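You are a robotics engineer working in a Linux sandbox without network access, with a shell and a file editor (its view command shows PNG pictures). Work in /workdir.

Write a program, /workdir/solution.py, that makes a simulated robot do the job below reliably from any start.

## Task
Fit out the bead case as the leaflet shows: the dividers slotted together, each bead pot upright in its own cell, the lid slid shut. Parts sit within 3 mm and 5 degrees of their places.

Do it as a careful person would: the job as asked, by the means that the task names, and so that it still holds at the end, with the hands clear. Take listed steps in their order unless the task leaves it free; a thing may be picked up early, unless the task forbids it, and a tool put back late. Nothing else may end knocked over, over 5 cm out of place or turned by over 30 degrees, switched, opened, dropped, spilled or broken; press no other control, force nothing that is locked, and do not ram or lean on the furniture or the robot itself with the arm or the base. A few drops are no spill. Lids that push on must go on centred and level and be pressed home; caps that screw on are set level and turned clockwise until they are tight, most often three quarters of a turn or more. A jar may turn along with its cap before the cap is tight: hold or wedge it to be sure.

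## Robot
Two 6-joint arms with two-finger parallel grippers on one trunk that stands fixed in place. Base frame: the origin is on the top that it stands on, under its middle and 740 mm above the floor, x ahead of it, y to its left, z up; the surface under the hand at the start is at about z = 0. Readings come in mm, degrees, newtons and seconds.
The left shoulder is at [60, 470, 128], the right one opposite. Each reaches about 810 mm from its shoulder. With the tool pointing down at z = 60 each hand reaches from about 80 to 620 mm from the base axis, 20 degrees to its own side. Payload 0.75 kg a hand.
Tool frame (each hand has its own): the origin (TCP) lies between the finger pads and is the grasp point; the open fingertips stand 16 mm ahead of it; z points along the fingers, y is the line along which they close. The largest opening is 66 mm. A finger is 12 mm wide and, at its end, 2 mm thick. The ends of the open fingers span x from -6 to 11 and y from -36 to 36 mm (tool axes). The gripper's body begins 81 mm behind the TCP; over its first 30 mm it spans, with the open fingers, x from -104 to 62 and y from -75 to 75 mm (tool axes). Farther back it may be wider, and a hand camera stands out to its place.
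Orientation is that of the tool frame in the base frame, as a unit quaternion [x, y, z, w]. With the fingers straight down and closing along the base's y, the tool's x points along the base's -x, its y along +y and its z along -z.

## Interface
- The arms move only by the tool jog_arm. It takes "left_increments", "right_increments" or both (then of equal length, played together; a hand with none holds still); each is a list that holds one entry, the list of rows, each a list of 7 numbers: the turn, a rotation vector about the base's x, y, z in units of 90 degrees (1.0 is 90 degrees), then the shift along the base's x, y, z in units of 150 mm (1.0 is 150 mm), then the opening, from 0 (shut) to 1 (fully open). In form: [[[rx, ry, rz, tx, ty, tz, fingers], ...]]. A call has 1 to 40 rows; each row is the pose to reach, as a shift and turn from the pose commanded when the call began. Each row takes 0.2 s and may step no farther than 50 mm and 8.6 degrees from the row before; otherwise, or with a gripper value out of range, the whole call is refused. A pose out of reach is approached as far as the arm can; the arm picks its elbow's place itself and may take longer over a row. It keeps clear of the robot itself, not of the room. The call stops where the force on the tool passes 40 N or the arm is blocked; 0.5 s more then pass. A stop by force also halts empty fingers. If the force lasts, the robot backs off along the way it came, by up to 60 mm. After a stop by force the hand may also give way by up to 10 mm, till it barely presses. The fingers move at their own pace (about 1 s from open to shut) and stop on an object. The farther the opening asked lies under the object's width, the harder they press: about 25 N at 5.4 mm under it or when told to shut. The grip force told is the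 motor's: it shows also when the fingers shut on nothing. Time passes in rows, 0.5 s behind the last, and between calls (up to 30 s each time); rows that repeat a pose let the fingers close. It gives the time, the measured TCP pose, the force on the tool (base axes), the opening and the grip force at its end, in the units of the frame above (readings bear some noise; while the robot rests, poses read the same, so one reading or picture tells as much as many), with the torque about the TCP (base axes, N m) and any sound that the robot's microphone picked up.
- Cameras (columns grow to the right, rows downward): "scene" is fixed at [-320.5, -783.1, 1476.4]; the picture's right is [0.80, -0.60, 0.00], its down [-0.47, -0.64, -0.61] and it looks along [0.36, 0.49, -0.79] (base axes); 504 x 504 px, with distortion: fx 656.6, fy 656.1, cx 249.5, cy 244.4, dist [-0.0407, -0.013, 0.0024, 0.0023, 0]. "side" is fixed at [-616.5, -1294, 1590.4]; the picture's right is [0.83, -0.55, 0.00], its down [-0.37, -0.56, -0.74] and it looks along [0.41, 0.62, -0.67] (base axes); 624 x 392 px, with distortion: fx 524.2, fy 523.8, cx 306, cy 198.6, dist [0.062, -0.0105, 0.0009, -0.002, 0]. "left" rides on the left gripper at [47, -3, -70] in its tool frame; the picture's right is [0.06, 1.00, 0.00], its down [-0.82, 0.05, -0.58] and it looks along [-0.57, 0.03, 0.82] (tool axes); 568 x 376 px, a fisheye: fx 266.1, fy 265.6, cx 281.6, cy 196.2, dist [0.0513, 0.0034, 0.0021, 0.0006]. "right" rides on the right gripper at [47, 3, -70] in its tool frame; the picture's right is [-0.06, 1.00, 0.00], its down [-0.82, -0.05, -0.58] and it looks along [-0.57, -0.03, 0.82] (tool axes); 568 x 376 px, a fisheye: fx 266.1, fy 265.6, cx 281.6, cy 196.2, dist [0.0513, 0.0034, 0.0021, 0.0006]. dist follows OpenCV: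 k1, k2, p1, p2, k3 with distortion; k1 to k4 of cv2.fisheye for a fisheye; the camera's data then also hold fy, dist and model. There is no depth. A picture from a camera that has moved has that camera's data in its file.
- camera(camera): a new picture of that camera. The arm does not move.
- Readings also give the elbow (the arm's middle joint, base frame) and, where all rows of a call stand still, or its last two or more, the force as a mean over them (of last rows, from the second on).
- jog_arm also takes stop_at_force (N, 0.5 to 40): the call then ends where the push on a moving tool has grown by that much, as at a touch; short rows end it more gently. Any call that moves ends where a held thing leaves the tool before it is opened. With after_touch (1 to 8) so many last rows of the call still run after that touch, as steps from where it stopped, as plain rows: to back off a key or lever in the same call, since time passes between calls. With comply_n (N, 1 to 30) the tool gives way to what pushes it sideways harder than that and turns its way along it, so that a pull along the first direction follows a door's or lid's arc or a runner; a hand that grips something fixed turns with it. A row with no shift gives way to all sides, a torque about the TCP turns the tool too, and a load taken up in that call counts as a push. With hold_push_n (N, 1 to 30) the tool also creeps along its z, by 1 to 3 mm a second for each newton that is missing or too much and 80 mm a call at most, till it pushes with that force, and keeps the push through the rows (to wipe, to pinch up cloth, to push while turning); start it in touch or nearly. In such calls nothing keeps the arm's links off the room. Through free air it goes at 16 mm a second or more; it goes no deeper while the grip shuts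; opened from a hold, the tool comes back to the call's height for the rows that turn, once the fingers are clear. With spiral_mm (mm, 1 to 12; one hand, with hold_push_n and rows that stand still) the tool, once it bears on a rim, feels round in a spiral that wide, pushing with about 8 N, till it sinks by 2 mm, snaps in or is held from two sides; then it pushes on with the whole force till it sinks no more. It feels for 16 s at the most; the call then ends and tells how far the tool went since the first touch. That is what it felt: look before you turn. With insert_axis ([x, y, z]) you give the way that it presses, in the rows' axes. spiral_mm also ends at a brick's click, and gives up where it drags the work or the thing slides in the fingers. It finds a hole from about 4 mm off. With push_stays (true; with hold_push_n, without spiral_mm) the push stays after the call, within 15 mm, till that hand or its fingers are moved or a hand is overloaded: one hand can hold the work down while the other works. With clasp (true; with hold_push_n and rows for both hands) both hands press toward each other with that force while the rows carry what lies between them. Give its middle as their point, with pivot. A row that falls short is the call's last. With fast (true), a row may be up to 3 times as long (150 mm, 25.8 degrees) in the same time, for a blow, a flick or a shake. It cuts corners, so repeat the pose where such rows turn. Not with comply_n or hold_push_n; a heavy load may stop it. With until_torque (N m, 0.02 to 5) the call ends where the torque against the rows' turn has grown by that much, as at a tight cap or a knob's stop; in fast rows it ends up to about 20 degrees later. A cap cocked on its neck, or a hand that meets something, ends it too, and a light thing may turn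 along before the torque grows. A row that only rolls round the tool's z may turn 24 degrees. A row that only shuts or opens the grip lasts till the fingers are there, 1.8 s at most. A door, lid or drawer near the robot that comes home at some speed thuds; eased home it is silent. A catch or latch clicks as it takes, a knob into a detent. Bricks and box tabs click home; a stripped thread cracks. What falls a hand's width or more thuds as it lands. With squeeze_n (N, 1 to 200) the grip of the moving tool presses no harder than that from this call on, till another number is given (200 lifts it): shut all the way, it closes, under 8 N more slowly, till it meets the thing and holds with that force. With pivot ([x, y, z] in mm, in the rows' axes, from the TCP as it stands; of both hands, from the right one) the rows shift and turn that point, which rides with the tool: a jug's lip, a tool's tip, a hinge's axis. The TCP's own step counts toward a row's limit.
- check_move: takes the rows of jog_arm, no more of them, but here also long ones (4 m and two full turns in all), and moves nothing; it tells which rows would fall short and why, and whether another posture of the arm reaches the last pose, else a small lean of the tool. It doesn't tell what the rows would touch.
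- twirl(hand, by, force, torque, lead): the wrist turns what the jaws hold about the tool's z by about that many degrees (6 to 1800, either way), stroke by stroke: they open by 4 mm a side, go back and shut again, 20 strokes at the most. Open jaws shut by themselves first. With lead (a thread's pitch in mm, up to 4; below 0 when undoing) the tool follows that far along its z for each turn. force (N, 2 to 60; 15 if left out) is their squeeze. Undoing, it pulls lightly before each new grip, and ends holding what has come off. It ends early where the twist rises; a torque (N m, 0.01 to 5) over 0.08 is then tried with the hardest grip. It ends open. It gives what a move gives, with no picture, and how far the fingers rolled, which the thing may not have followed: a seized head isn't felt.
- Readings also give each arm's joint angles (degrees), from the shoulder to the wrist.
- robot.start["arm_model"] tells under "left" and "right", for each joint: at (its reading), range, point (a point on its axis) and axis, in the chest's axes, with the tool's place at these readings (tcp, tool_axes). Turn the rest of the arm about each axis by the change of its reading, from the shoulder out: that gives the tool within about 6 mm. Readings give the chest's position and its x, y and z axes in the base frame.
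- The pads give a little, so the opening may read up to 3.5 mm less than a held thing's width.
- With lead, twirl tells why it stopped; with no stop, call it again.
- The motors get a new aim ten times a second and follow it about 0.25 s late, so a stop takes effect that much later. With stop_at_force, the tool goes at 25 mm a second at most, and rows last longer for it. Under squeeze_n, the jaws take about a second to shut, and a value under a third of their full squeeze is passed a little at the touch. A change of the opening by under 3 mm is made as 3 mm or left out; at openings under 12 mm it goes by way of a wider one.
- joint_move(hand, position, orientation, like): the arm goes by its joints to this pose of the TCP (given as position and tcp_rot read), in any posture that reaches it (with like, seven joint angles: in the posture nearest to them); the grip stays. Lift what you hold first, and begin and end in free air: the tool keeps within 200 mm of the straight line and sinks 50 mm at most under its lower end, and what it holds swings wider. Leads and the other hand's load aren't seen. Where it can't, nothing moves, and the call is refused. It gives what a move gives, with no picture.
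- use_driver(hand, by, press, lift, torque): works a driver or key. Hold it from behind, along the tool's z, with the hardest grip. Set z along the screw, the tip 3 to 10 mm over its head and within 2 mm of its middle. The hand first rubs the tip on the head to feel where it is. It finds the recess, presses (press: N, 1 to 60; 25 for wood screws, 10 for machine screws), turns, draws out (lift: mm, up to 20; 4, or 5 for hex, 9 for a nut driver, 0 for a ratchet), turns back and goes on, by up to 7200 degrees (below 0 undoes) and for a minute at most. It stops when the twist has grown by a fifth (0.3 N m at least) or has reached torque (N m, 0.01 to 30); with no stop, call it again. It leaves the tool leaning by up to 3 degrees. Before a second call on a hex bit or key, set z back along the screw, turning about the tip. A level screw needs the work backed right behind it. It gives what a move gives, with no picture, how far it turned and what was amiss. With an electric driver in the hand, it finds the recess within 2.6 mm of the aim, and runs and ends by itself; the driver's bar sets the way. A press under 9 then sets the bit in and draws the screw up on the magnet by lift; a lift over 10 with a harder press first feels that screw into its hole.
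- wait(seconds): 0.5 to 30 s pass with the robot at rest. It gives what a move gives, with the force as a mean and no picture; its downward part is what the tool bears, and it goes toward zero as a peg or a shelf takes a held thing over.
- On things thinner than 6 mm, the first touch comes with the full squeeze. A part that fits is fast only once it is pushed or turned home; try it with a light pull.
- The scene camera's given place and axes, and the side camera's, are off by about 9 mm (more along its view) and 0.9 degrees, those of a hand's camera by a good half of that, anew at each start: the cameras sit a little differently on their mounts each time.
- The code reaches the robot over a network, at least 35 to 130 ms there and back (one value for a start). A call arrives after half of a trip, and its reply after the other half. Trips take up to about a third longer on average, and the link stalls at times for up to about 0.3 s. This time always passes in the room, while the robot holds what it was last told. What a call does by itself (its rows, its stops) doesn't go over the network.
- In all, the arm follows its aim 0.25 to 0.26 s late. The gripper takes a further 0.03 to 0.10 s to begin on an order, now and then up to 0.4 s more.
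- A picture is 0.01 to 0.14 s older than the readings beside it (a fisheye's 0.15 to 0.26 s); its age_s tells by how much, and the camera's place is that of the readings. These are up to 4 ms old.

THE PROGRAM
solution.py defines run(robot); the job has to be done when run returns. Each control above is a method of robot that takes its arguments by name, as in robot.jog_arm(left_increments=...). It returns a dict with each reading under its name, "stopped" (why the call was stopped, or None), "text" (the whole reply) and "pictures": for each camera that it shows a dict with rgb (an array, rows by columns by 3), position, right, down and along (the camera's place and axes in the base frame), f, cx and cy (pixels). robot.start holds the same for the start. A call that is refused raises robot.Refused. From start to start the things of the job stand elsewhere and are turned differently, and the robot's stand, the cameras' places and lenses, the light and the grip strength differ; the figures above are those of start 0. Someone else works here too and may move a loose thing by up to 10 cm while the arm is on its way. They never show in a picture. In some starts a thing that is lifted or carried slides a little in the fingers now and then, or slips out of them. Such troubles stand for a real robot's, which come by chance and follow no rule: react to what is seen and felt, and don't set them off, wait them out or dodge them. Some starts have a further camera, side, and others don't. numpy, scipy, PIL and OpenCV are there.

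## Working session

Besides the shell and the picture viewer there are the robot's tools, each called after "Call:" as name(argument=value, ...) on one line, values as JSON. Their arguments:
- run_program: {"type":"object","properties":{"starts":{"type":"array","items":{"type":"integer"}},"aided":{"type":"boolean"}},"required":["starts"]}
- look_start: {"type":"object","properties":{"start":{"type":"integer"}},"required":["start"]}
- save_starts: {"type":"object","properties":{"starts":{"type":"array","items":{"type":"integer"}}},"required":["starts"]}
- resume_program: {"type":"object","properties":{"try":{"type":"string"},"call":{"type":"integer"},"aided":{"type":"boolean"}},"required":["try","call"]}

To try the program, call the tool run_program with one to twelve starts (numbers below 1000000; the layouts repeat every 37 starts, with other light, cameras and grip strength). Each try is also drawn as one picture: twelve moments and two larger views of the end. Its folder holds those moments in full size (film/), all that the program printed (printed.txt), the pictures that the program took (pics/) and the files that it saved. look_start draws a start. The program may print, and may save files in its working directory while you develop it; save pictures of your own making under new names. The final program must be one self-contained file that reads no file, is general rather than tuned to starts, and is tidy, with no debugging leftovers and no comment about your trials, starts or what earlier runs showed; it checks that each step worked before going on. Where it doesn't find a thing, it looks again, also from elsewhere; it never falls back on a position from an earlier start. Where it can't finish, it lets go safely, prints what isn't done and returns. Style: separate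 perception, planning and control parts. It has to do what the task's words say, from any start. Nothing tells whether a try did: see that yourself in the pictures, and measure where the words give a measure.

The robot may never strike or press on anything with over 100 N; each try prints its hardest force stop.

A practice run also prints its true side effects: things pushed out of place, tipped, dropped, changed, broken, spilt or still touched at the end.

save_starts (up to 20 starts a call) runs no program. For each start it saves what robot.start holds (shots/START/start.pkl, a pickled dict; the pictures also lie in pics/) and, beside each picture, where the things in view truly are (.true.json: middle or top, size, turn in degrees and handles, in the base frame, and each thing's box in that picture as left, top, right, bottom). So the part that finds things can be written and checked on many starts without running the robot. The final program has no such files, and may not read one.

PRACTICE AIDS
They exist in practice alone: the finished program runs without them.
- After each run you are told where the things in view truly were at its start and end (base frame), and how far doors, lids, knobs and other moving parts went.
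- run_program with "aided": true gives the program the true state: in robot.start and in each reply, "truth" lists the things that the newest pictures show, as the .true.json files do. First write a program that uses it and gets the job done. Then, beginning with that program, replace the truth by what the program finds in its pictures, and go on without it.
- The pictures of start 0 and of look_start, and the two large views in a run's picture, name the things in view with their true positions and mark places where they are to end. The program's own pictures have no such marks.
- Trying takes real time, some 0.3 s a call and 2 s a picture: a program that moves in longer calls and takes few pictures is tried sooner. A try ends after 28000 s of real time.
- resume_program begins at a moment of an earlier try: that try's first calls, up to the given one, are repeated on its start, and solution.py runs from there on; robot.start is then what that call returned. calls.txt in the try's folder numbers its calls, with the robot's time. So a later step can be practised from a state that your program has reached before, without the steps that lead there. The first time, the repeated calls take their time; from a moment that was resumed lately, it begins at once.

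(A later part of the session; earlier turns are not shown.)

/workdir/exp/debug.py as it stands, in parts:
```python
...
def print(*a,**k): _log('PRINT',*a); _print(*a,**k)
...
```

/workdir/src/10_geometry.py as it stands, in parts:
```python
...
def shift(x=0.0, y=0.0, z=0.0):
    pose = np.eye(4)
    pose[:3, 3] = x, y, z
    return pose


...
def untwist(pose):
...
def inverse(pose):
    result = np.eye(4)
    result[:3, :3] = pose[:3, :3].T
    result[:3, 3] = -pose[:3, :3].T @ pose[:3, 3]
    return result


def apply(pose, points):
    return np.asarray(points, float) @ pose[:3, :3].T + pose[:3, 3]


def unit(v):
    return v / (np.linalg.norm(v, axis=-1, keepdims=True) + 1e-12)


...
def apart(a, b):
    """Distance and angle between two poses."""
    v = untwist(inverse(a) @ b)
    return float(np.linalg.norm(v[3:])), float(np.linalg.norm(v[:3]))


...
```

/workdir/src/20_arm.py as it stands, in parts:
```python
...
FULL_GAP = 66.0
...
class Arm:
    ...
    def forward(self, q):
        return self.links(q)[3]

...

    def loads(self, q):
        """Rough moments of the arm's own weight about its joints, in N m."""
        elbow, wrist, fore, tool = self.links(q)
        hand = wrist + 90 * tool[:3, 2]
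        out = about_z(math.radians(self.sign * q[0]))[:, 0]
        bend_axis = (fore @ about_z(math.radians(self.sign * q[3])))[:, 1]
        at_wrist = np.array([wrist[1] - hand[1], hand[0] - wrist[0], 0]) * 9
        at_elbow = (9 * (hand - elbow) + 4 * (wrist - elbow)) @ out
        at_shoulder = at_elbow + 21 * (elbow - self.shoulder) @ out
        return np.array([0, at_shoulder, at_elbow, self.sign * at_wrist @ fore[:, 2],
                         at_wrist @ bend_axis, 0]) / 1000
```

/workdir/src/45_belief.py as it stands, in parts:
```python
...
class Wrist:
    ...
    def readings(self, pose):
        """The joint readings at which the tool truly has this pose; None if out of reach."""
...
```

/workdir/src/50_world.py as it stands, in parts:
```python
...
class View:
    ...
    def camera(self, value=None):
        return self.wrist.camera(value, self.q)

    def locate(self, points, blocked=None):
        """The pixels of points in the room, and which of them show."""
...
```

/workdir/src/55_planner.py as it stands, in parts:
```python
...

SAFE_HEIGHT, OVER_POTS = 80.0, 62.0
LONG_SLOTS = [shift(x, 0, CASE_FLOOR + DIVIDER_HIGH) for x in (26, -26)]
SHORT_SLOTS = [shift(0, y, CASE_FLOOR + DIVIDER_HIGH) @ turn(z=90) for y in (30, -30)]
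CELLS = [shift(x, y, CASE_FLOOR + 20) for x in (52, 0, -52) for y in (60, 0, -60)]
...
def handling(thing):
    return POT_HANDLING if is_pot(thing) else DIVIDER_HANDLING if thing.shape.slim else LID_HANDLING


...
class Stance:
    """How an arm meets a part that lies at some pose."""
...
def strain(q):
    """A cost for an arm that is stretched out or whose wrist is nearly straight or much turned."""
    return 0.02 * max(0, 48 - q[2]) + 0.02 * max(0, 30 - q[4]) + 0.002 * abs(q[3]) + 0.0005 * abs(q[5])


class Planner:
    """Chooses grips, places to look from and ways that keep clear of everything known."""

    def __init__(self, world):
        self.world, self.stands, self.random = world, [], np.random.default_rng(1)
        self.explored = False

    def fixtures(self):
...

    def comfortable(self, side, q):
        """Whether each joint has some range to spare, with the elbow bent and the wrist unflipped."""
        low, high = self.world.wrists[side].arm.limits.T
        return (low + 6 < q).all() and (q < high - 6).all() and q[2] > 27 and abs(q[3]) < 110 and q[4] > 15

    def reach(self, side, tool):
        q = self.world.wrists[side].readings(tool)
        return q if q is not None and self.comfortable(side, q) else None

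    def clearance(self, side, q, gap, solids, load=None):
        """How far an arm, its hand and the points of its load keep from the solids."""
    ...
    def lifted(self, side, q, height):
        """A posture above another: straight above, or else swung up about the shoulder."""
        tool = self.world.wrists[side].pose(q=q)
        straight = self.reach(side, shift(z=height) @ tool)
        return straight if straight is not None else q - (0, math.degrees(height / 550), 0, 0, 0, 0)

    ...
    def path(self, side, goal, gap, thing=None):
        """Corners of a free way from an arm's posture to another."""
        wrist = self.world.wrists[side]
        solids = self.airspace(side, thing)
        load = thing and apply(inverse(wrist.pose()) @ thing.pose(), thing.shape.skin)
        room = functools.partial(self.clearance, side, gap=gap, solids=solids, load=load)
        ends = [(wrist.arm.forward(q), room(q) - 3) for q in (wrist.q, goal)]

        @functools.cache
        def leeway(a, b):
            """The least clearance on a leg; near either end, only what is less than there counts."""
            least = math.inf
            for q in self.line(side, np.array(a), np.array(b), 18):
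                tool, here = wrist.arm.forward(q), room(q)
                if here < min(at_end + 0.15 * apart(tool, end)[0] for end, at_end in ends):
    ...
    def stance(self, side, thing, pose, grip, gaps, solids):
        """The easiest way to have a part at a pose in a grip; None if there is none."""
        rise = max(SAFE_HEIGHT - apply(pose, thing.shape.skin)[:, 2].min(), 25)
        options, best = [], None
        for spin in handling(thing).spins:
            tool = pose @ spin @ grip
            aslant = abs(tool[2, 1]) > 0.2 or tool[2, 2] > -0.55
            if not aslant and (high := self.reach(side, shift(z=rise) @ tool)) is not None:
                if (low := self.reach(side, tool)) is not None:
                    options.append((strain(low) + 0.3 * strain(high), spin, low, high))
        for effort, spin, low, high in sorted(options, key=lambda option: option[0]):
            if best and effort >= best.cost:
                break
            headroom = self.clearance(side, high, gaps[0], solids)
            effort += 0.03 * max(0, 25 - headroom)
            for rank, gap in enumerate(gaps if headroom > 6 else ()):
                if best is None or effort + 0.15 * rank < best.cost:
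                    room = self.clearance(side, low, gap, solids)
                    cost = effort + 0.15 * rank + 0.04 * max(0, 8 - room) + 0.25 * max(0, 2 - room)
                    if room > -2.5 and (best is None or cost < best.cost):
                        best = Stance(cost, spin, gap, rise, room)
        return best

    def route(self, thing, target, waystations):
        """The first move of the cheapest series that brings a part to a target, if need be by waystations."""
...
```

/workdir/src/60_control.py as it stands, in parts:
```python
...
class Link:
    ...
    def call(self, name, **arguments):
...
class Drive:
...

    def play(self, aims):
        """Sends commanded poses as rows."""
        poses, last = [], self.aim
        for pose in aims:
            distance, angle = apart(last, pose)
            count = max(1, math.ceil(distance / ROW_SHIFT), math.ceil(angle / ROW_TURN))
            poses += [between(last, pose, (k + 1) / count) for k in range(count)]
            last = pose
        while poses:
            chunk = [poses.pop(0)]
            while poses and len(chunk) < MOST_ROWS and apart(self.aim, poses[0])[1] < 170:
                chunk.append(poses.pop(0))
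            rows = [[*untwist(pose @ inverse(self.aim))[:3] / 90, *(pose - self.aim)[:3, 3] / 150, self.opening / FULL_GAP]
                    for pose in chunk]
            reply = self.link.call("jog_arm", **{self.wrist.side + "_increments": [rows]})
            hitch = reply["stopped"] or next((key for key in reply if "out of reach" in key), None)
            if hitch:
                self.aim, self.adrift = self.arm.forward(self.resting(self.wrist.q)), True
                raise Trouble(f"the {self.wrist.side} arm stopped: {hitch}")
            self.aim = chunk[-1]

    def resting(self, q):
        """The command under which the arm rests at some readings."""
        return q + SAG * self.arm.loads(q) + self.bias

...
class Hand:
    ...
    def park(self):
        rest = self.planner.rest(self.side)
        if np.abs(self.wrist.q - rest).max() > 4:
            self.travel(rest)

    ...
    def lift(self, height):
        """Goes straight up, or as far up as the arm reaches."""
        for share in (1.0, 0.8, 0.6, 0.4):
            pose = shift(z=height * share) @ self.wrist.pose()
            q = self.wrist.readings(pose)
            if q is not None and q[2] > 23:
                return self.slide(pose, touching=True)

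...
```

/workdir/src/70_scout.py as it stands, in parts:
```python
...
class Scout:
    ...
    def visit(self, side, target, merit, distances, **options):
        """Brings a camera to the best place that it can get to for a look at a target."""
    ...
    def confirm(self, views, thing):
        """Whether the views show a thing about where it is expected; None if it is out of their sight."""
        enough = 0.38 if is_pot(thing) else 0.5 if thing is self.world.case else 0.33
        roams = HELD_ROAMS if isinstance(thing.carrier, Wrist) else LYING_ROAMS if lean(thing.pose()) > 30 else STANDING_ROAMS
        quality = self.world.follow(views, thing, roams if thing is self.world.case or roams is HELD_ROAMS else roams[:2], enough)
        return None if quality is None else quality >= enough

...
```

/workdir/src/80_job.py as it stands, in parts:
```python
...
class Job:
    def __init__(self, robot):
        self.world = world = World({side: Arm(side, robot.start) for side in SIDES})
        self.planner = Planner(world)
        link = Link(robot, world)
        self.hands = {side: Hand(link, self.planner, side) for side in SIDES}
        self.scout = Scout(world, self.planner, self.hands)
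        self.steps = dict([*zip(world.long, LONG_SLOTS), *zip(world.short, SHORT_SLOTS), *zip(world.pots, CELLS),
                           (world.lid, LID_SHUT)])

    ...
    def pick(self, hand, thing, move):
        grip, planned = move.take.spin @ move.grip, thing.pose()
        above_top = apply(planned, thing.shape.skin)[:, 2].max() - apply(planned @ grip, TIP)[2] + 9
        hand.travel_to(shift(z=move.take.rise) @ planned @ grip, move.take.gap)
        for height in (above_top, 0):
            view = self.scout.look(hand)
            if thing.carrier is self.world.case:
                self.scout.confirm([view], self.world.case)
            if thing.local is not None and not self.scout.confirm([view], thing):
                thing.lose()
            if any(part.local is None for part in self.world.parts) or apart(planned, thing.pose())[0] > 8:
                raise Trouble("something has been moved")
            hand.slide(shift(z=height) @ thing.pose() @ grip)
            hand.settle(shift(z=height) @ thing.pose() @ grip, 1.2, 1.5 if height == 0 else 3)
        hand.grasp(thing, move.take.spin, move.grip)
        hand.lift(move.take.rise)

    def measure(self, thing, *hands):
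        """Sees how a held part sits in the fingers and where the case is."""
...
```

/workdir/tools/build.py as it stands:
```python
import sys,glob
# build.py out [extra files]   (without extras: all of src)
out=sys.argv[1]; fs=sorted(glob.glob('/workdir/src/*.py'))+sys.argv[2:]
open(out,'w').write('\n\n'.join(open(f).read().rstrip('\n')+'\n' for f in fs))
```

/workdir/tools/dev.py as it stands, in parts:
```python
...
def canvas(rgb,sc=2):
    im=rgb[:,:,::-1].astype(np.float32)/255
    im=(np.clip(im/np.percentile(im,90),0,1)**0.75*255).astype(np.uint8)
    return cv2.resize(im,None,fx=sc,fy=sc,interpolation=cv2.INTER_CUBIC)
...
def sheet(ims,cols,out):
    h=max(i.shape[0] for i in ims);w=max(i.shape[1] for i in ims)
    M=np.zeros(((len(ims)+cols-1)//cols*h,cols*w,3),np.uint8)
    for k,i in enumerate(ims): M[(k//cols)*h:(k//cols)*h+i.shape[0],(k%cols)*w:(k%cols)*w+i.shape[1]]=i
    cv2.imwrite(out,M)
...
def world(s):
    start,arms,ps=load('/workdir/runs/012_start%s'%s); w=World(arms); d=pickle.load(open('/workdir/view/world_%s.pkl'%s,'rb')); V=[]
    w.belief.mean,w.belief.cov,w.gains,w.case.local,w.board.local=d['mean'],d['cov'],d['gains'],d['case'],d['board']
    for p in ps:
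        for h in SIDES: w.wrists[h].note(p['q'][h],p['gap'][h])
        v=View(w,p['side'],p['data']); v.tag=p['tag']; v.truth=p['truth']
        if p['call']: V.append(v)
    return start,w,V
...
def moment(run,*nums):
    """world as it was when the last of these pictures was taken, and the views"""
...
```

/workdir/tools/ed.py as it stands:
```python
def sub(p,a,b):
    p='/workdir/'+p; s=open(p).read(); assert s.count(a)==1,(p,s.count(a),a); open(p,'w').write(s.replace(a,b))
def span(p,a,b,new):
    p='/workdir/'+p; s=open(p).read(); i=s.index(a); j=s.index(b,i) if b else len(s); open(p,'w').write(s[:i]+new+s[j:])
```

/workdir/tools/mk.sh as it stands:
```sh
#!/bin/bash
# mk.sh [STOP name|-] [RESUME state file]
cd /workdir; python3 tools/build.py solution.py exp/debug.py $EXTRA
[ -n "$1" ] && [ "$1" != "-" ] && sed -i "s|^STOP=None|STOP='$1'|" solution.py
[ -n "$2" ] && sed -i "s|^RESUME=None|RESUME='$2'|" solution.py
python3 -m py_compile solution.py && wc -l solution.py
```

```bash
cd /workdir && cat tools/ed.py tools/tr.sh && python3 - <<'E'
import sys; sys.path.insert(0,'tools')
from ed import *
sub('src/20_arm.py','''    def loads(self, q):''','''    def foot_room(self, q):
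        """How far the hand is from the arm's own foot."""
        return math.dist(apply(self.forward(q), (0, 0, -40)), (*self.shoulder[:2], 10))

    def loads(self, q):''')
p='src/55_planner.py'
sub(p,'''SAFE_HEIGHT, OVER_POTS = 80.0, 62.0
''','''SAFE_HEIGHT, OVER_POTS = 80.0, 62.0
FOOT_BARRED, FOOT_FREE = 160.0, 210.0
''')
sub(p,'''    def __init__(self, world):
        self.world, self.stands, self.random = world, [], np.random.default_rng(1)
        self.explored = False
''','''    def __init__(self, world, permits):
        self.world, self.permits, self.random = world, permits, np.random.default_rng(1)
        self.explored, self.stands, self.failures = False, [], []
''')
sub(p,'''    def comfortable(self, side, q):
        """Whether each joint has some range to spare, with the elbow bent and the wrist unflipped."""
        low, high = self.world.wrists[side].arm.limits.T
        return (low + 6 < q).all() and (q < high - 6).all() and q[2] > 27 and abs(q[3]) < 110 and q[4] > 15

    def reach(self, side, tool):
        q = self.world.wrists[side].readings(tool)
        return q if q is not None and self.comfortable(side, q) else None
''','''    def comfortable(self, side, q, foot_room=FOOT_FREE):
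        """Whether each joint has some range to spare, with the elbow bent and the wrist unflipped."""
        arm = self.world.wrists[side].arm
        within = (arm.limits[:, 0] + 6 < q).all() and (q < arm.limits[:, 1] - 6).all()
        return within and q[2] > 27 and abs(q[3]) < 110 and q[4] > 15 and (q[2] < 100 or arm.foot_room(q) > foot_room)

    def reach(self, side, tool, foot_room=FOOT_FREE):
        q = self.world.wrists[side].readings(tool)
        return q if q is not None and self.comfortable(side, q, foot_room) else None

    def allowed(self, side, tool, rise, gap):
        """Whether the robot lets a hand go down to a pose near its own foot, with a little to spare."""
        wrist = self.world.wrists[side]
        nearer = shift(*7 * unit((wrist.arm.shoulder - tool[:3, 3]) * (1, 1, 0))) @ tool
        postures = [wrist.readings(shift(z=height) @ nearer) for height in (rise + 100, rise, rise / 2, 0)]
        return all(q is not None for q in postures) and self.permits(side, postures, gap)
''')
sub(p,'''        straight = self.reach(side, shift(z=height) @ tool)''','''        straight = self.reach(side, shift(z=height) @ tool, FOOT_BARRED)''')
sub(p,'''        room = functools.partial(self.clearance, side, gap=gap, solids=solids, load=load)
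        ends =''','''
        def room(q):
            return min(self.clearance(side, q, gap, solids, load), wrist.arm.foot_room(q) - FOOT_FREE + 10)

        ends =''')
span(p,'''        options, best = [], None
        for spin in handling''','''        return best

    def route''','''        arm, options, best = self.world.wrists[side].arm, [], None
        for spin in handling(thing).spins:
            tool = pose @ spin @ grip
            aslant = abs(tool[2, 1]) > 0.2 or tool[2, 2] > -0.55
            if not aslant and (high := self.reach(side, shift(z=rise) @ tool, FOOT_BARRED)) is not None:
                if (low := self.reach(side, tool, FOOT_BARRED)) is not None:
                    cramped = max(0, FOOT_FREE - min(arm.foot_room(low), arm.foot_room(high)))
                    failed = sum(side == hand and np.less(apart(tool, tried), (15, 8)).all() for hand, tried in self.failures)
                    options.append((strain(low) + 0.3 * strain(high) + 0.01 * cramped + 0.3 * failed, cramped, spin, low, high))
        for effort, cramped, spin, low, high in sorted(options, key=lambda option: option[0]):
            if best and effort >= best.cost:
                break
            headroom = self.clearance(side, high, gaps[0], solids)
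            effort += 0.03 * max(0, 25 - headroom)
            for rank, gap in enumerate(gaps if headroom > 6 else ()):
                if best is None or effort + 0.15 * rank < best.cost:
                    room = self.clearance(side, low, gap, solids)
                    cost = effort + 0.15 * rank + 0.04 * max(0, 8 - room) + 0.25 * max(0, 2 - room)
                    if room > -2.5 and (best is None or cost < best.cost):
                        if not cramped or self.allowed(side, pose @ spin @ grip, rise, gap):
                            best = Stance(cost, spin, gap, rise, room)
''')
p='src/60_control.py'
sub(p,'''    def play(self, aims):''','''    def rows(self, aims, opening):
        rows = [[*untwist(pose @ inverse(self.aim))[:3] / 90, *(pose - self.aim)[:3, 3] / 150, opening / FULL_GAP] for pose in aims]
        return {self.wrist.side + "_increments": [rows]}

    def permits(self, postures, opening):
        """Asks the robot whether the arm could go through some postures."""
        way = [*np.linspace(self.wrist.q, postures[0], 9)[1:], *postures[1:]]
        reply = self.link.call("check_move", **self.rows([self.arm.forward(self.resting(q)) for q in way], opening))
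        return "fall short" not in reply["text"]

    def play(self, aims):''')
sub(p,'''            rows = [[*untwist(pose @ inverse(self.aim))[:3] / 90, *(pose - self.aim)[:3, 3] / 150, self.opening / FULL_GAP]
                    for pose in chunk]
            reply = self.link.call("jog_arm", **{self.wrist.side + "_increments": [rows]})
''','''            reply = self.link.call("jog_arm", **self.rows(chunk, self.opening))
''')
p='src/80_job.py'
sub(p,'''        self.planner = Planner(world)
''','''        self.planner = Planner(world, lambda side, *way: self.hands[side].drive.permits(*way))
''')
sub(p,'''        grip, planned = move.take.spin @ move.grip, thing.pose()
''','''        grip, planned = move.take.spin @ move.grip, thing.pose()
        self.planner.failures.append((hand.side, planned @ grip))
''')
sub(p,'''        hand.lift(move.take.rise)
''','''        hand.lift(move.take.rise)
        self.planner.failures.pop()
''')
E
grep -n "def span" -A8 tools/ed.py; sed -n '/def stance/,/def route/p' src/55_planner.py | tail -8
```

```text
def sub(p,a,b):
    p='/workdir/'+p; s=open(p).read(); assert s.count(a)==1,(p,s.count(a),a); open(p,'w').write(s.replace(a,b))
def span(p,a,b,new):
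    p='/workdir/'+p; s=open(p).read(); i=s.index(a); j=s.index(b,i) if b else len(s); open(p,'w').write(s[:i]+new+s[j:])
#!/bin/bash
# tr.sh run from to : compact trace
awk -v a=${2:-0} -v b=${3:-99999} '$1+0>=a && $1+0<=b || $1+0==0' /workdir/runs/$1/trace.txt | sed -E 's/ t *[0-9]+ c *[0-9]+ +/ /; s/long divider /LD/g; s/short divider /SD/g; s/ F\[.*\]$//; s/-0\.0([] ])/0\1/g; s/([ []) *0\.0([] ])/\10\2/g' | cut -c1-175
3:def span(p,a,b,new):
4-    p='/workdir/'+p; s=open(p).read(); i=s.index(a); j=s.index(b,i) if b else len(s); open(p,'w').write(s[:i]+new+s[j:])
            q = self.reach(side, shift(*eye - apply(attitude, blank.wrist.mount_guess[:3, 3])) @ attitude)
            if q is not None and strain(q) < 0.5 and self.clearance(side, q, FULL_GAP, solids) > 25:
                view = copy.copy(blank)
                view.q, view.other_q, view.other_gap = q, blank.other.q, blank.other.gap
                options.append((merit(view), q))
                if len(options) == count:
                    break
        return [q for _, q in sorted(options, key=lambda option: -option[0])]
```

```bash
cd /workdir && cp runs/017_start8/state_383.pkl view/state.pkl && tools/mk.sh - /workdir/view/state.pkl && grep -n "RESUME=" solution.py && head -3 runs/017_start8/calls.txt
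```

```text
2075 solution.py
1964:RESUME='/workdir/view/state.pkl'
1 0.9 s joint_move
2 3.8 s jog_arm
3 4.6 s joint_move
```

Call:
resume_program(try="017_start8", call=383, aided=true)

```text
start 8: the program ran to its end; ended at 1529 s after 278 calls; force stops 0; side effects: case lid is still touched; picture: runs/019_start8/film.png
truly, at the start (base frame, mm): long divider middle [367.0, -255.0, 26.0], turned -90.0 degrees; long divider middle [399.0, -255.0, 26.0], turned -90.0 degrees; short divider middle [431.0, -255.0, 26.0], turned -90.0 degrees; short divider middle [463.0, -255.0, 26.0], turned -90.0 degrees; red bead pot middle [331.0, 161.0, 32.0], turned 158.0 degrees; orange bead pot middle [122.0, 207.0, 18.0], turned -87.0 degrees; yellow bead pot middle [458.0, 261.0, 32.0], turned -172.0 degrees; green bead pot middle [179.0, 389.0, 18.0], turned -173.0 degrees; teal bead pot middle [313.0, 280.0, 32.0], turned -102.0 degrees; blue bead pot middle [205.0, 134.0, 32.0], turned 25.0 degrees; purple bead pot middle [466.0, 17.0, 32.0], turned -91.0 degrees; pink bead pot middle [358.0, 341.0, 32.0], turned 25.0 degrees; white bead pot middle [461.0, 350.0, 32.0], turned 2.0 degrees; sliding lid middle [257.0, -255.0, 31.0], turned -90.0 degrees; wooden bead case middle [305.0, -10.0, 41.0], turned -90.0 degrees; green project board middle [325.0, -40.0, 11.0], turned -90.0 degrees
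truly, at the end (base frame, mm): long divider middle [332.0, 59.0, 31.0], turned -91.0 degrees; long divider middle [280.0, 60.0, 31.0], turned 89.0 degrees; short divider middle [307.0, 90.0, 31.0], turned 179.0 degrees; short divider middle [306.0, 30.0, 31.0], turned 179.0 degrees; red bead pot middle [359.0, 119.0, 37.0], turned 52.0 degrees; orange bead pot middle [360.0, 59.0, 37.0], turned 71.0 degrees; yellow bead pot middle [359.0, -3.0, 37.0], turned -173.0 degrees; green bead pot middle [306.0, 120.0, 37.0], turned 160.0 degrees; teal bead pot middle [307.0, 59.0, 37.0], turned -85.0 degrees; blue bead pot middle [306.0, -1.0, 37.0], turned 24.0 degrees; purple bead pot middle [255.0, 120.0, 37.0], turned 103.0 degrees; pink bead pot middle [255.0, 60.0, 37.0], turned 25.0 degrees; white bead pot middle [255.0, -1.0, 37.0], turned 16.0 degrees; sliding lid middle [326.0, -362.0, 263.0], turned -88.0 degrees; wooden bead case middle [306.0, 60.0, 41.0], turned -91.0 degrees
Trying the teal pot again: something has been moved
Trying the white pot again: the white pot has caught on something
Trying the lid again: the case does not show where it was
Trying the lid again: the case does not show where it was
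Trying the lid again: the case does not show where it was
Trying the lid again: the case does not show where it was
Trying the lid again: the case does not show where it was
Trying the lid again: the case does not show where it was
Trying the lid again: the case does not show where it was
Trying the lid again: the case does not show where it was
Trying the lid again: the case does not show where it was
Trying the lid again: the case does not show where it was
Giving up: the lid is not in its place
real 601 cpu 131 calls 661
```

```bash
cd /workdir && tools/tr.sh 019_start8 | grep -v " slide " | grep -v "see.*pot 0\.[4-9]" | head -70; echo ...; L=$(grep -n "FIT lid" runs/019_start8/trace.txt | head -1 | cut -d: -f1); tools/tr.sh 019_start8 | tail -n +$L | head -60
```

```text
383 === FIT green pot
384 travel l at[205 412 119] q[12 -17 133 8 89 -136] gap66.0
385 adopt green pot 0.46 2 [-126.3 397.3 6.0] ax[-10.9 56.2]
385 cap 2.6
395 ROUTE green pot left grip[-0.77 0.00 0.64] take(c0.24 gap58 room12.2) to[414 248 30] lean90 leave(c0.06 gap46 room12.0)
396 travel l at[183 368 108] q[57 -7 131 -14 92 -19] gap58.0
401 fingers 0 -> 34.3
403 travel l at[437 248 107] q[24 45 52 17 119 26] gap34.3
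406 see case None l- [0 -19.3 29.7 -0.2] TRUE[305 -10 41] yaw0
409 see case None l- [0 -19.3 29.7 -0.2] TRUE[305 -10 41] yaw0
411 see case None l- [0 -19.3 29.7 -0.2] TRUE[305 -10 41] yaw0
412 fingers 46 -> 46.3
415 travel l at[408 235 115] q[40 7 105 -16 55 4] gap66.0
416 adopt green pot 0.62 2 [109.6 254.8 19.1] ax[-57.3 -0.1]
416 cap 1.8
416 ROUTE green pot left grip[0.71 0.00 -0.71] take(c0.24 gap58 room8.6) to[305 53 37] lean0 leave(c0.63 gap46 room1.7)
417 travel l at[388 248 105] q[50 -1 128 -60 38 -87] gap58.0
423 fingers 0 -> 34.3
426 travel l at[301 46 126] q[73 52 37 -37 119 121] gap34.3
433 see case 0.64 l0.64,l0.66 [0.1 -19.7 29.8 -0.2] TRUE[305 -10 41] yaw0
439 see case 0.65 l0.65,l0.67 [0.1 -19.8 29.8 -0.2] TRUE[305 -10 41] yaw0
440 fingers 46 -> 46.3
442 === FIT teal pot
442 ROUTE teal pot left grip[0.00 0.00 -1.00] take(c0.00 gap58 room19.9) to[305 -7 37] lean0 leave(c0.07 gap46 room7.0)
443 travel l at[316 283 131] q[37 -4 114 -1 70 6] gap58.2
447 see teal pot 0.00 l0.00,l0.00 [8.9 290.6 19.6] ax[-0.1 0] TRUE[33 217 20] yaw-10 tilt0
447 PRINT Trying the teal pot again: something has been moved
450 travel l at[354 303 197] q[15 -5 105 26 81 153] gap66.0
452 travel l at[463 254 164] q[22 29 63 15 100 56] gap66.0
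453 adopt teal pot 0.49 27 [32.5 217.2 20.3] ax[-0.1 0]
453 ROUTE teal pot left grip[0.00 0.00 -1.00] take(c0.00 gap58 room33.4) to[305 -7 37] lean0 leave(c0.07 gap46 room7.0)
454 travel l at[339 208 131] q[44 8 99 -1 73 -3] gap58.0
461 fingers 0 -> 34.3
463 travel l at[306 -8 129] q[63 41 46 -0 93 32] gap34.3
476 fingers 46 -> 46.3
478 === FIT blue pot
478 ROUTE blue pot left grip[0.21 0.00 -0.98] take(c0.01 gap58 room31.8) to[305 -67 37] lean0 leave(c0.17 gap46 room5.0)
479 travel l at[205 137 129] q[68 -3 113 -3 58 7] gap58.2
486 fingers 0 -> 34.3
488 travel l at[305 -65 128] q[66 44 41 -2 83 5] gap34.3
501 fingers 46 -> 46.3
503 === FIT purple pot
503 ROUTE purple pot left grip[-0.41 -0.09 -0.91] take(c0.11 gap58 room8.3) to[253 52 37] lean0 leave(c0.27 gap46 room2.3)
505 travel l at[462 28 127] q[48 35 61 -0 60 168] gap58.2
510 fingers 0 -> 34.6
513 travel l at[260 47 126] q[60 41 49 11 111 17] gap34.6
527 fingers 46 -> 45.5
529 === FIT pink pot
529 ROUTE pink pot left grip[0.00 0.00 -1.00] take(c0.01 gap58 room33.7) to[253 -8 37] lean0 leave(c0.10 gap46 room6.4)
530 travel l at[361 343 129] q[23 -3 112 -0 70 7] gap57.5
537 fingers 0 -> 34.3
539 travel l at[255 -8 128] q[68 35 58 -0 88 52] gap34.3
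552 fingers 46 -> 46.3
554 === FIT white pot
554 ROUTE white pot left grip[0.00 -0.09 -1.00] take(c0.02 gap58 room34.4) to[254 -68 37] lean0 leave(c0.46 gap41 room3.3)
555 travel l at[462 353 129] q[14 14 90 5 76 -3] gap58.2
561 fingers 0 -> 34.6
563 travel l at[256 -66 132] q[70 47 34 1 94 69] gap34.6
566 PRINT Trying the white pot again: the white pot has caught on something
567 ROUTE white pot left grip[0.01 -0.09 -1.00] take(c0.00 gap0 room0.0) to[254 -67 37] lean0 leave(c0.46 gap41 room3.2)
568 travel l at[257 -65 128] q[70 47 36 1 93 68] gap34.6
583 fingers 41 -> 40.6
585 === FIT lid
585 ROUTE lid right grip[0.00 0.00 -1.00] take(c0.07 gap34 room7.0) to[305 -11 60] lean0 leave(c0.09 gap24 room7.0)
586 travel l at[328 434 278] q[8 -16 97 -0 99 8] gap65.5
587 travel r at[262 -328 101] q[33 -16 132 3 64 36] gap34.1
588 see lid 0.60 r0.60,r0.61 [-48.5 -245.1 8.3] rot[0 -0.1 -0.1] TRUE[-48 -245 8] yaw0 tilt0
590 see lid 0.59 r0.59,r0.61 [-48.6 -245.1 8.3] rot[0 -0.1 -0.2] TRUE[-48 -245 8] yaw0 tilt0
592 fingers 0 -> 13.5
594 travel r at[308 -283 105] q[35 -4 119 3 66 37] gap13.5
...
585 === FIT lid
585 ROUTE lid right grip[0.00 0.00 -1.00] take(c0.07 gap34 room7.0) to[305 -11 60] lean0 leave(c0.09 gap24 room7.0)
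586 travel l at[328 434 278] q[8 -16 97 -0 99 8] gap65.5
587 travel r at[262 -328 101] q[33 -16 132 3 64 36] gap34.1
588 see lid 0.60 r0.60,r0.61 [-48.5 -245.1 8.3] rot[0 -0.1 -0.1] TRUE[-48 -245 8] yaw0 tilt0
589 slide r to[260 -328 67] miss[0.3 -0.3] gap34.1
590 see lid 0.59 r0.59,r0.61 [-48.6 -245.1 8.3] rot[0 -0.1 -0.2] TRUE[-48 -245 8] yaw0 tilt0
591 slide r to[260 -328 43] miss[0.5 -1.0] gap34.1
592 fingers 0 -> 13.5
593 slide r to[260 -328 99] miss[1.2 -0.9] gap13.5
594 travel r at[308 -283 105] q[35 -4 119 3 66 37] gap13.5
596 travel l at[313 -7 136] q[54 27 73 24 65 -129] gap65.5
598 see lid 0.55 l0.55,l0.55,l0.55 [0.7 -200.5 72.2] rot[-0.4 0.5 0.1] TRUE[0 -200 71] yaw0 tilt0
599 slide r to[307 -278 83] miss[1.2 -0.2] gap13.5
600 slide r to[307 -278 83] miss[0.7 -0.2] gap13.5
601 see lid 0.59 l0.59,l0.60 [0.1 -195.4 50.5] rot[0 -0.1 0.1] TRUE[-1 -196 49] yaw0 tilt0
602 slide r to[307 -274 83] miss[2.7 -2.0] gap13.5
603 slide r to[307 -274 83] miss[0.7 -0.7] gap13.5
604 see lid 0.60 l0.60,l0.62 [-0.5 -191.1 49.7] rot[0 0.1 0.1] TRUE[-2 -191 49] yaw0 tilt0
605 slide r to[307 -252 82] miss[7.2 -3.5] gap13.5
606 see case 0.72 l0.30,l0.36,l0.72 [-0.3 -19.7 42.8 -0.3] TRUE[305 3 41] yaw0
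606 see lid 0.64 l0.64,l0.67 [2.1 -187.6 47.0] rot[-0.9 0.2 0.1] TRUE[0 -188 46] yaw0 tilt1
607 slide r to[306 -194 82] miss[8.1 -6.6] gap13.5
608 see case 0.18 l0.18,l0.21,l0.23 [-0.3 -19.7 42.7 -0.3] TRUE[306 60 41] yaw-1
608 PRINT Trying the lid again: the case does not show where it was
609 slide r to[308 -200 107] miss[0.1 -0.7] gap13.5
609 ROUTE lid right grip[-0.00 0.01 -1.00] take(c0.00 gap0 room0.0) to[305 1 60] lean0 leave(c0.15 gap24 room5.5)
611 travel l at[328 435 279] q[8 -16 97 -0 99 8] gap65.5
612 travel r at[306 -271 105] q[37 -4 118 3 66 39] gap13.5
613 travel l at[327 43 160] q[45 17 90 44 60 -44] gap65.5
615 see case 0.45 l0.35,l0.45,l0.40 [-0.3 -19.7 42.7 -0.3] TRUE[306 60 41] yaw-1
615 PRINT Trying the lid again: the case does not show where it was
615 ROUTE lid right grip[-0.00 0.01 -1.00] take(c0.00 gap0 room0.0) to[305 1 60] lean0 leave(c0.15 gap24 room5.5)
616 travel l at[328 434 279] q[8 -16 97 -0 99 8] gap65.5
617 travel r at[306 -270 106] q[37 -4 118 3 66 40] gap13.5
619 travel l at[289 38 199] q[64 6 94 -6 48 -109] gap65.5
621 see case 0.34 l0.34,l0.34,l0.32 [-0.3 -19.7 42.7 -0.3] TRUE[306 60 41] yaw-1
621 PRINT Trying the lid again: the case does not show where it was
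621 ROUTE lid right grip[-0.00 0.01 -1.00] take(c0.00 gap0 room0.0) to[305 1 60] lean0 leave(c0.15 gap24 room5.5)
623 travel l at[328 434 280] q[8 -16 97 0 99 8] gap65.5
624 travel r at[305 -271 106] q[37 -4 118 3 66 40] gap13.5
625 travel l at[235 -17 160] q[79 22 77 -25 67 79] gap65.5
627 see case 0.24 l0.24,l0.24,l0.24 [-0.3 -19.7 42.7 -0.3] TRUE[306 60 41] yaw-1
627 PRINT Trying the lid again: the case does not show where it was
627 ROUTE lid right grip[-0.00 0.01 -1.00] take(c0.00 gap0 room0.0) to[305 1 60] lean0 leave(c0.15 gap24 room5.5)
628 travel l at[328 435 279] q[8 -16 97 0 99 8] gap65.5
629 travel r at[305 -270 105] q[37 -4 118 3 66 40] gap13.5
630 travel l at[219 -47 186] q[80 16 85 -28 49 104] gap65.5
632 see case 0.30 l0.30,l0.30,l0.24 [-0.3 -19.7 42.7 -0.3] TRUE[306 60 41] yaw-1
632 PRINT Trying the lid again: the case does not show where it was
632 ROUTE lid right grip[-0.00 0.01 -1.00] take(c0.00 gap0 room0.0) to[305 1 60] lean0 leave(c0.15 gap24 room5.5)
633 travel l at[328 435 279] q[8 -16 97 -0 99 8] gap65.5
634 travel r at[306 -270 106] q[37 -4 118 3 66 40] gap13.5
635 travel l at[320 13 144] q[51 23 81 31 61 38] gap65.5
637 see case 0.25 l0.25,l0.27,l0.27 [-0.3 -19.7 42.7 -0.3] TRUE[306 60 41] yaw-1
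637 PRINT Trying the lid again: the case does not show where it was
637 ROUTE lid right grip[-0.00 0.01 -1.00] take(c0.00 gap0 room0.0) to[305 1 60] lean0 leave(c0.15 gap24 room5.5)
638 travel l at[328 435 279] q[8 -16 97 -0 99 8] gap65.5
639 travel r at[306 -270 106] q[37 -4 118 3 66 40] gap13.5
641 travel l at[320 30 146] q[63 13 96 -14 41 -144] gap65.5
```

```bash
cd /workdir && export OMP_NUM_THREADS=1 && rm -f view/a.png && python3 - <<'E'
exec(open('/workdir/tools/dev.py').read())
ims=[]
for n in (598,604):
    w,V=moment('runs/019_start8',n); v=V[0]; im=canvas(v.data['rgb'],2); ims.append(im); print(apply(inverse(w.case.pose()),v.camera()[:3,3]))
sheet(ims,1,'view/a.png')
E
```

```text
[ 66.19  34.14 183.93]
[ 66.72  34.57 184.71]
```

View /workdir/view/a.png

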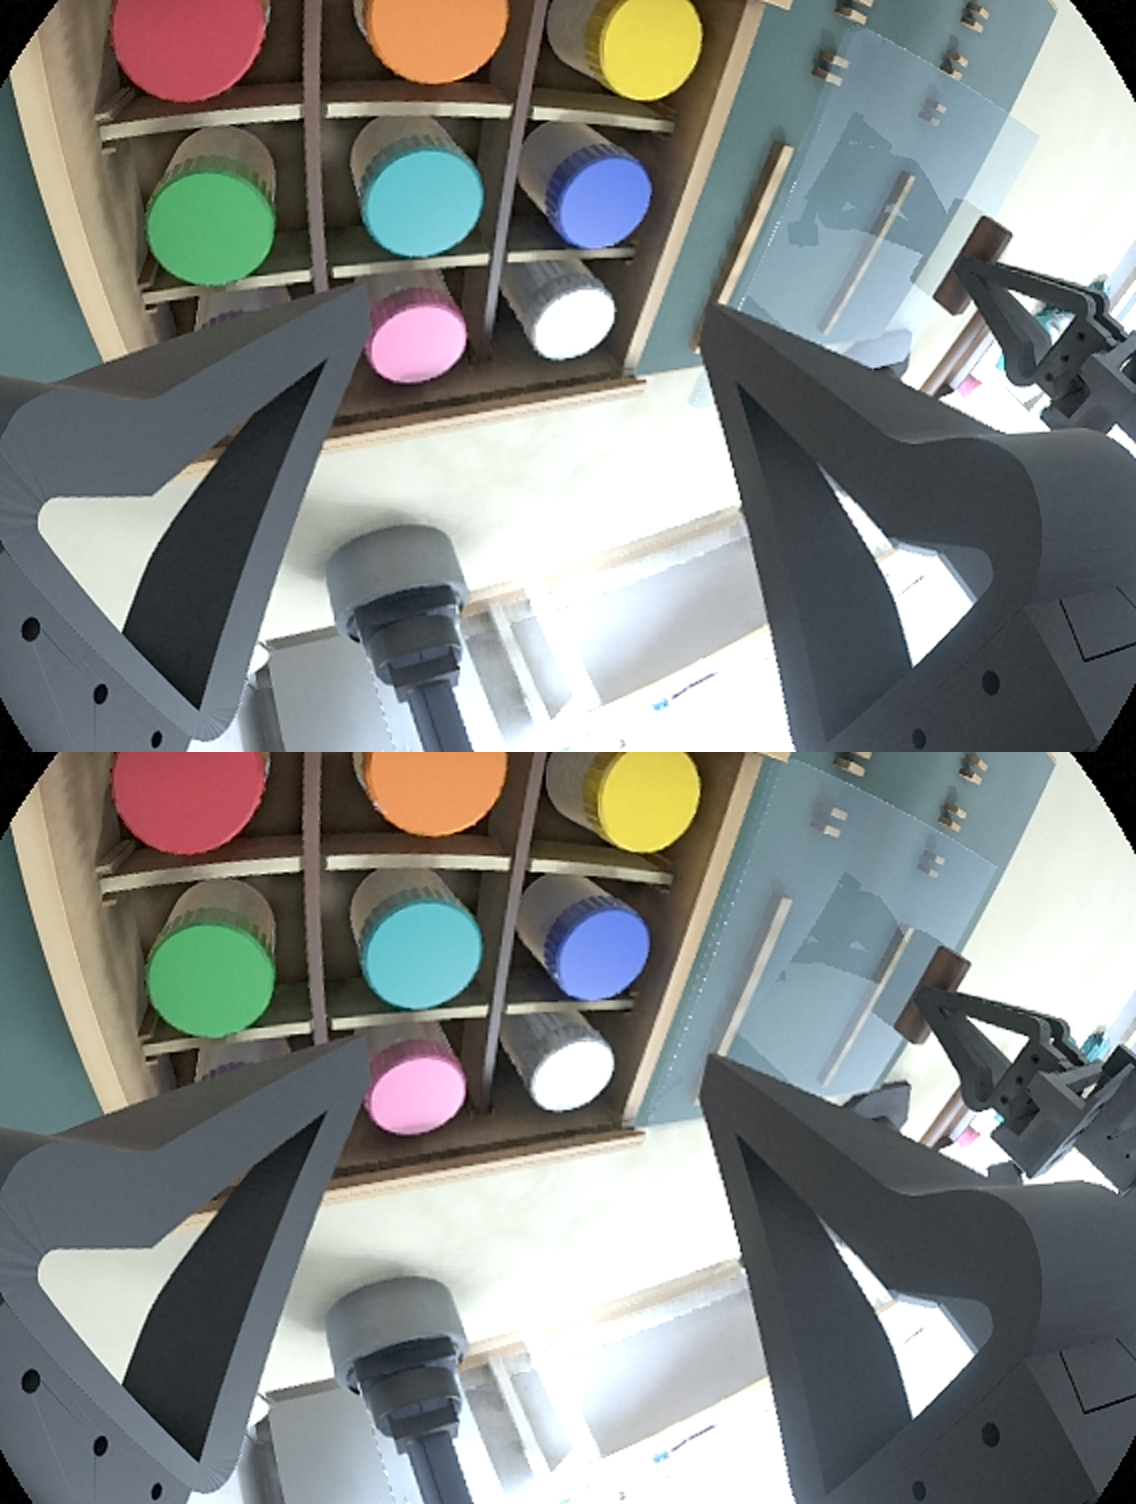

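```bash
cd /workdir && cp runs/019_start8/state_585.pkl view/state_lid8.pkl && cat > exp/lidlook.py <<'E'
def _look(job):
    w=job.world; job.hands['left'].park(); C=w.case.pose(); L=w.lid.pose()
    def frm(T,p,d):
        t=apply(T,p); d=unit(np.array(d,float))
        def merit(v):
            px,seen=v.locate(t[None]); return seen[0]*3+unit(v.camera()[:3,3]-t)@d-np.linalg.norm(px[0]-(282,130))/1000
        v=job.scout.visit('right',t,merit,(95,125),slant=50,count=60); 
        if v: job.scout.confirm([v],w.case); job.scout.confirm([v],w.lid); print(v.num,p,apply(inverse(T),v.camera()[:3,3]))
    frm(L,(79,92,3),(0,0,1)); frm(L,(79,92,3),(1,0.3,0.8)); frm(L,(-79,92,3),(0,0,1))
    frm(C,(80,-96,52),(0,-1,0.7)); frm(C,(80,-96,52),(-1,-.3,0.7)); frm(C,(80,-96,52),(0,0,1)); frm(C,(-80,-96,52),(1,-1,1))
Job.run=_look
E
EXTRA=exp/lidlook.py tools/mk.sh - /workdir/view/state_lid8.pkl; sed -n '200,204p' runs/019_start8/calls.txt; wc -l runs/019_start8/calls.txt; grep -n "^58[3-6] " runs/019_start8/calls.txt
```

```text
2088 solution.py
200 465.6 s camera
201 469.0 s jog_arm
202 469.1 s camera
203 469.3 s camera
204 472.7 s jog_arm
661 runs/019_start8/calls.txt
583:583 1306.0 s jog_arm
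584:584 1308.8 s jog_arm
585:585 1308.9 s camera
586:586 1315.5 s jog_arm
```

Call:
resume_program(try="019_start8", call=585, aided=true)

```text
start 8: the program ran to its end; ended at 1396 s after 9 calls; force stops 0; side effects: none; picture: runs/020_start8/film.png
truly, at the start (base frame, mm): long divider middle [367.0, -255.0, 26.0], turned -90.0 degrees; long divider middle [399.0, -255.0, 26.0], turned -90.0 degrees; short divider middle [431.0, -255.0, 26.0], turned -90.0 degrees; short divider middle [463.0, -255.0, 26.0], turned -90.0 degrees; red bead pot middle [331.0, 161.0, 32.0], turned 158.0 degrees; orange bead pot middle [122.0, 207.0, 18.0], turned -87.0 degrees; yellow bead pot middle [458.0, 261.0, 32.0], turned -172.0 degrees; green bead pot middle [179.0, 389.0, 18.0], turned -173.0 degrees; teal bead pot middle [313.0, 280.0, 32.0], turned -102.0 degrees; blue bead pot middle [205.0, 134.0, 32.0], turned 25.0 degrees; purple bead pot middle [466.0, 17.0, 32.0], turned -91.0 degrees; pink bead pot middle [358.0, 341.0, 32.0], turned 25.0 degrees; white bead pot middle [461.0, 350.0, 32.0], turned 2.0 degrees; sliding lid middle [257.0, -255.0, 31.0], turned -90.0 degrees; wooden bead case middle [305.0, -10.0, 41.0], turned -90.0 degrees; green project board middle [325.0, -40.0, 11.0], turned -90.0 degrees
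truly, at the end (base frame, mm): long divider middle [331.0, -10.0, 31.0], turned -90.0 degrees; long divider middle [279.0, -10.0, 31.0], turned 90.0 degrees; short divider middle [305.0, 20.0, 31.0], turned -180.0 degrees; short divider middle [305.0, -40.0, 31.0], turned -180.0 degrees; red bead pot middle [356.0, 50.0, 37.0], turned 53.0 degrees; orange bead pot middle [358.0, -9.0, 37.0], turned 72.0 degrees; yellow bead pot middle [358.0, -72.0, 37.0], turned -172.0 degrees; green bead pot middle [304.0, 50.0, 37.0], turned 161.0 degrees; teal bead pot middle [306.0, -10.0, 37.0], turned -84.0 degrees; blue bead pot middle [305.0, -70.0, 37.0], turned 25.0 degrees; purple bead pot middle [253.0, 50.0, 37.0], turned 104.0 degrees; pink bead pot middle [253.0, -10.0, 37.0], turned 25.0 degrees; white bead pot middle [254.0, -71.0, 37.0], turned 17.0 degrees; sliding lid middle [257.0, -255.0, 31.0], turned -90.0 degrees; wooden bead case middle [305.0, -10.0, 41.0], turned -90.0 degrees; green project board middle [325.0, -40.0, 11.0], turned -90.0 degrees
588 (80, -96, 52) [  57.29069119 -198.9424661   104.14566723]
590 (80, -96, 52) [ -14.88808785 -126.73718535  109.74870001]
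592 (80, -96, 52) [ 80.24726765 -87.33774402 174.2022883 ]
594 (-80, -96, 52) [   9.48875415 -142.99264253  120.58672399]
real 262 cpu 90 calls 594
```

```bash
cd /workdir && export OMP_NUM_THREADS=1 && rm -f view/a.png && python3 - <<'E'
exec(open('/workdir/tools/dev.py').read())
ims=[]
def crop(v,p,r=45,sc=5):
    px=v.locate(np.array([p]))[0][0].round().astype(int); im=np.pad(v.data['rgb'],((r,r),(r,r),(0,0)))[px[1]:px[1]+2*r,px[0]:px[0]+2*r]; return canvas(im,sc)
for n,s in ((588,1),(590,1),(592,1),(594,-1)):
    w,V=moment('runs/020_start8',n); v=V[0]; ims.append(crop(v,apply(w.case.pose(),(80*s,-92,52))))
for n in (598,601):
    w,V=moment('runs/019_start8',n); v=V[0]; ims.append(crop(v,apply(w.lid.pose(),(76,88,3))))
sheet(ims,3,'view/a.png')
E
```

```text
(no output)
```

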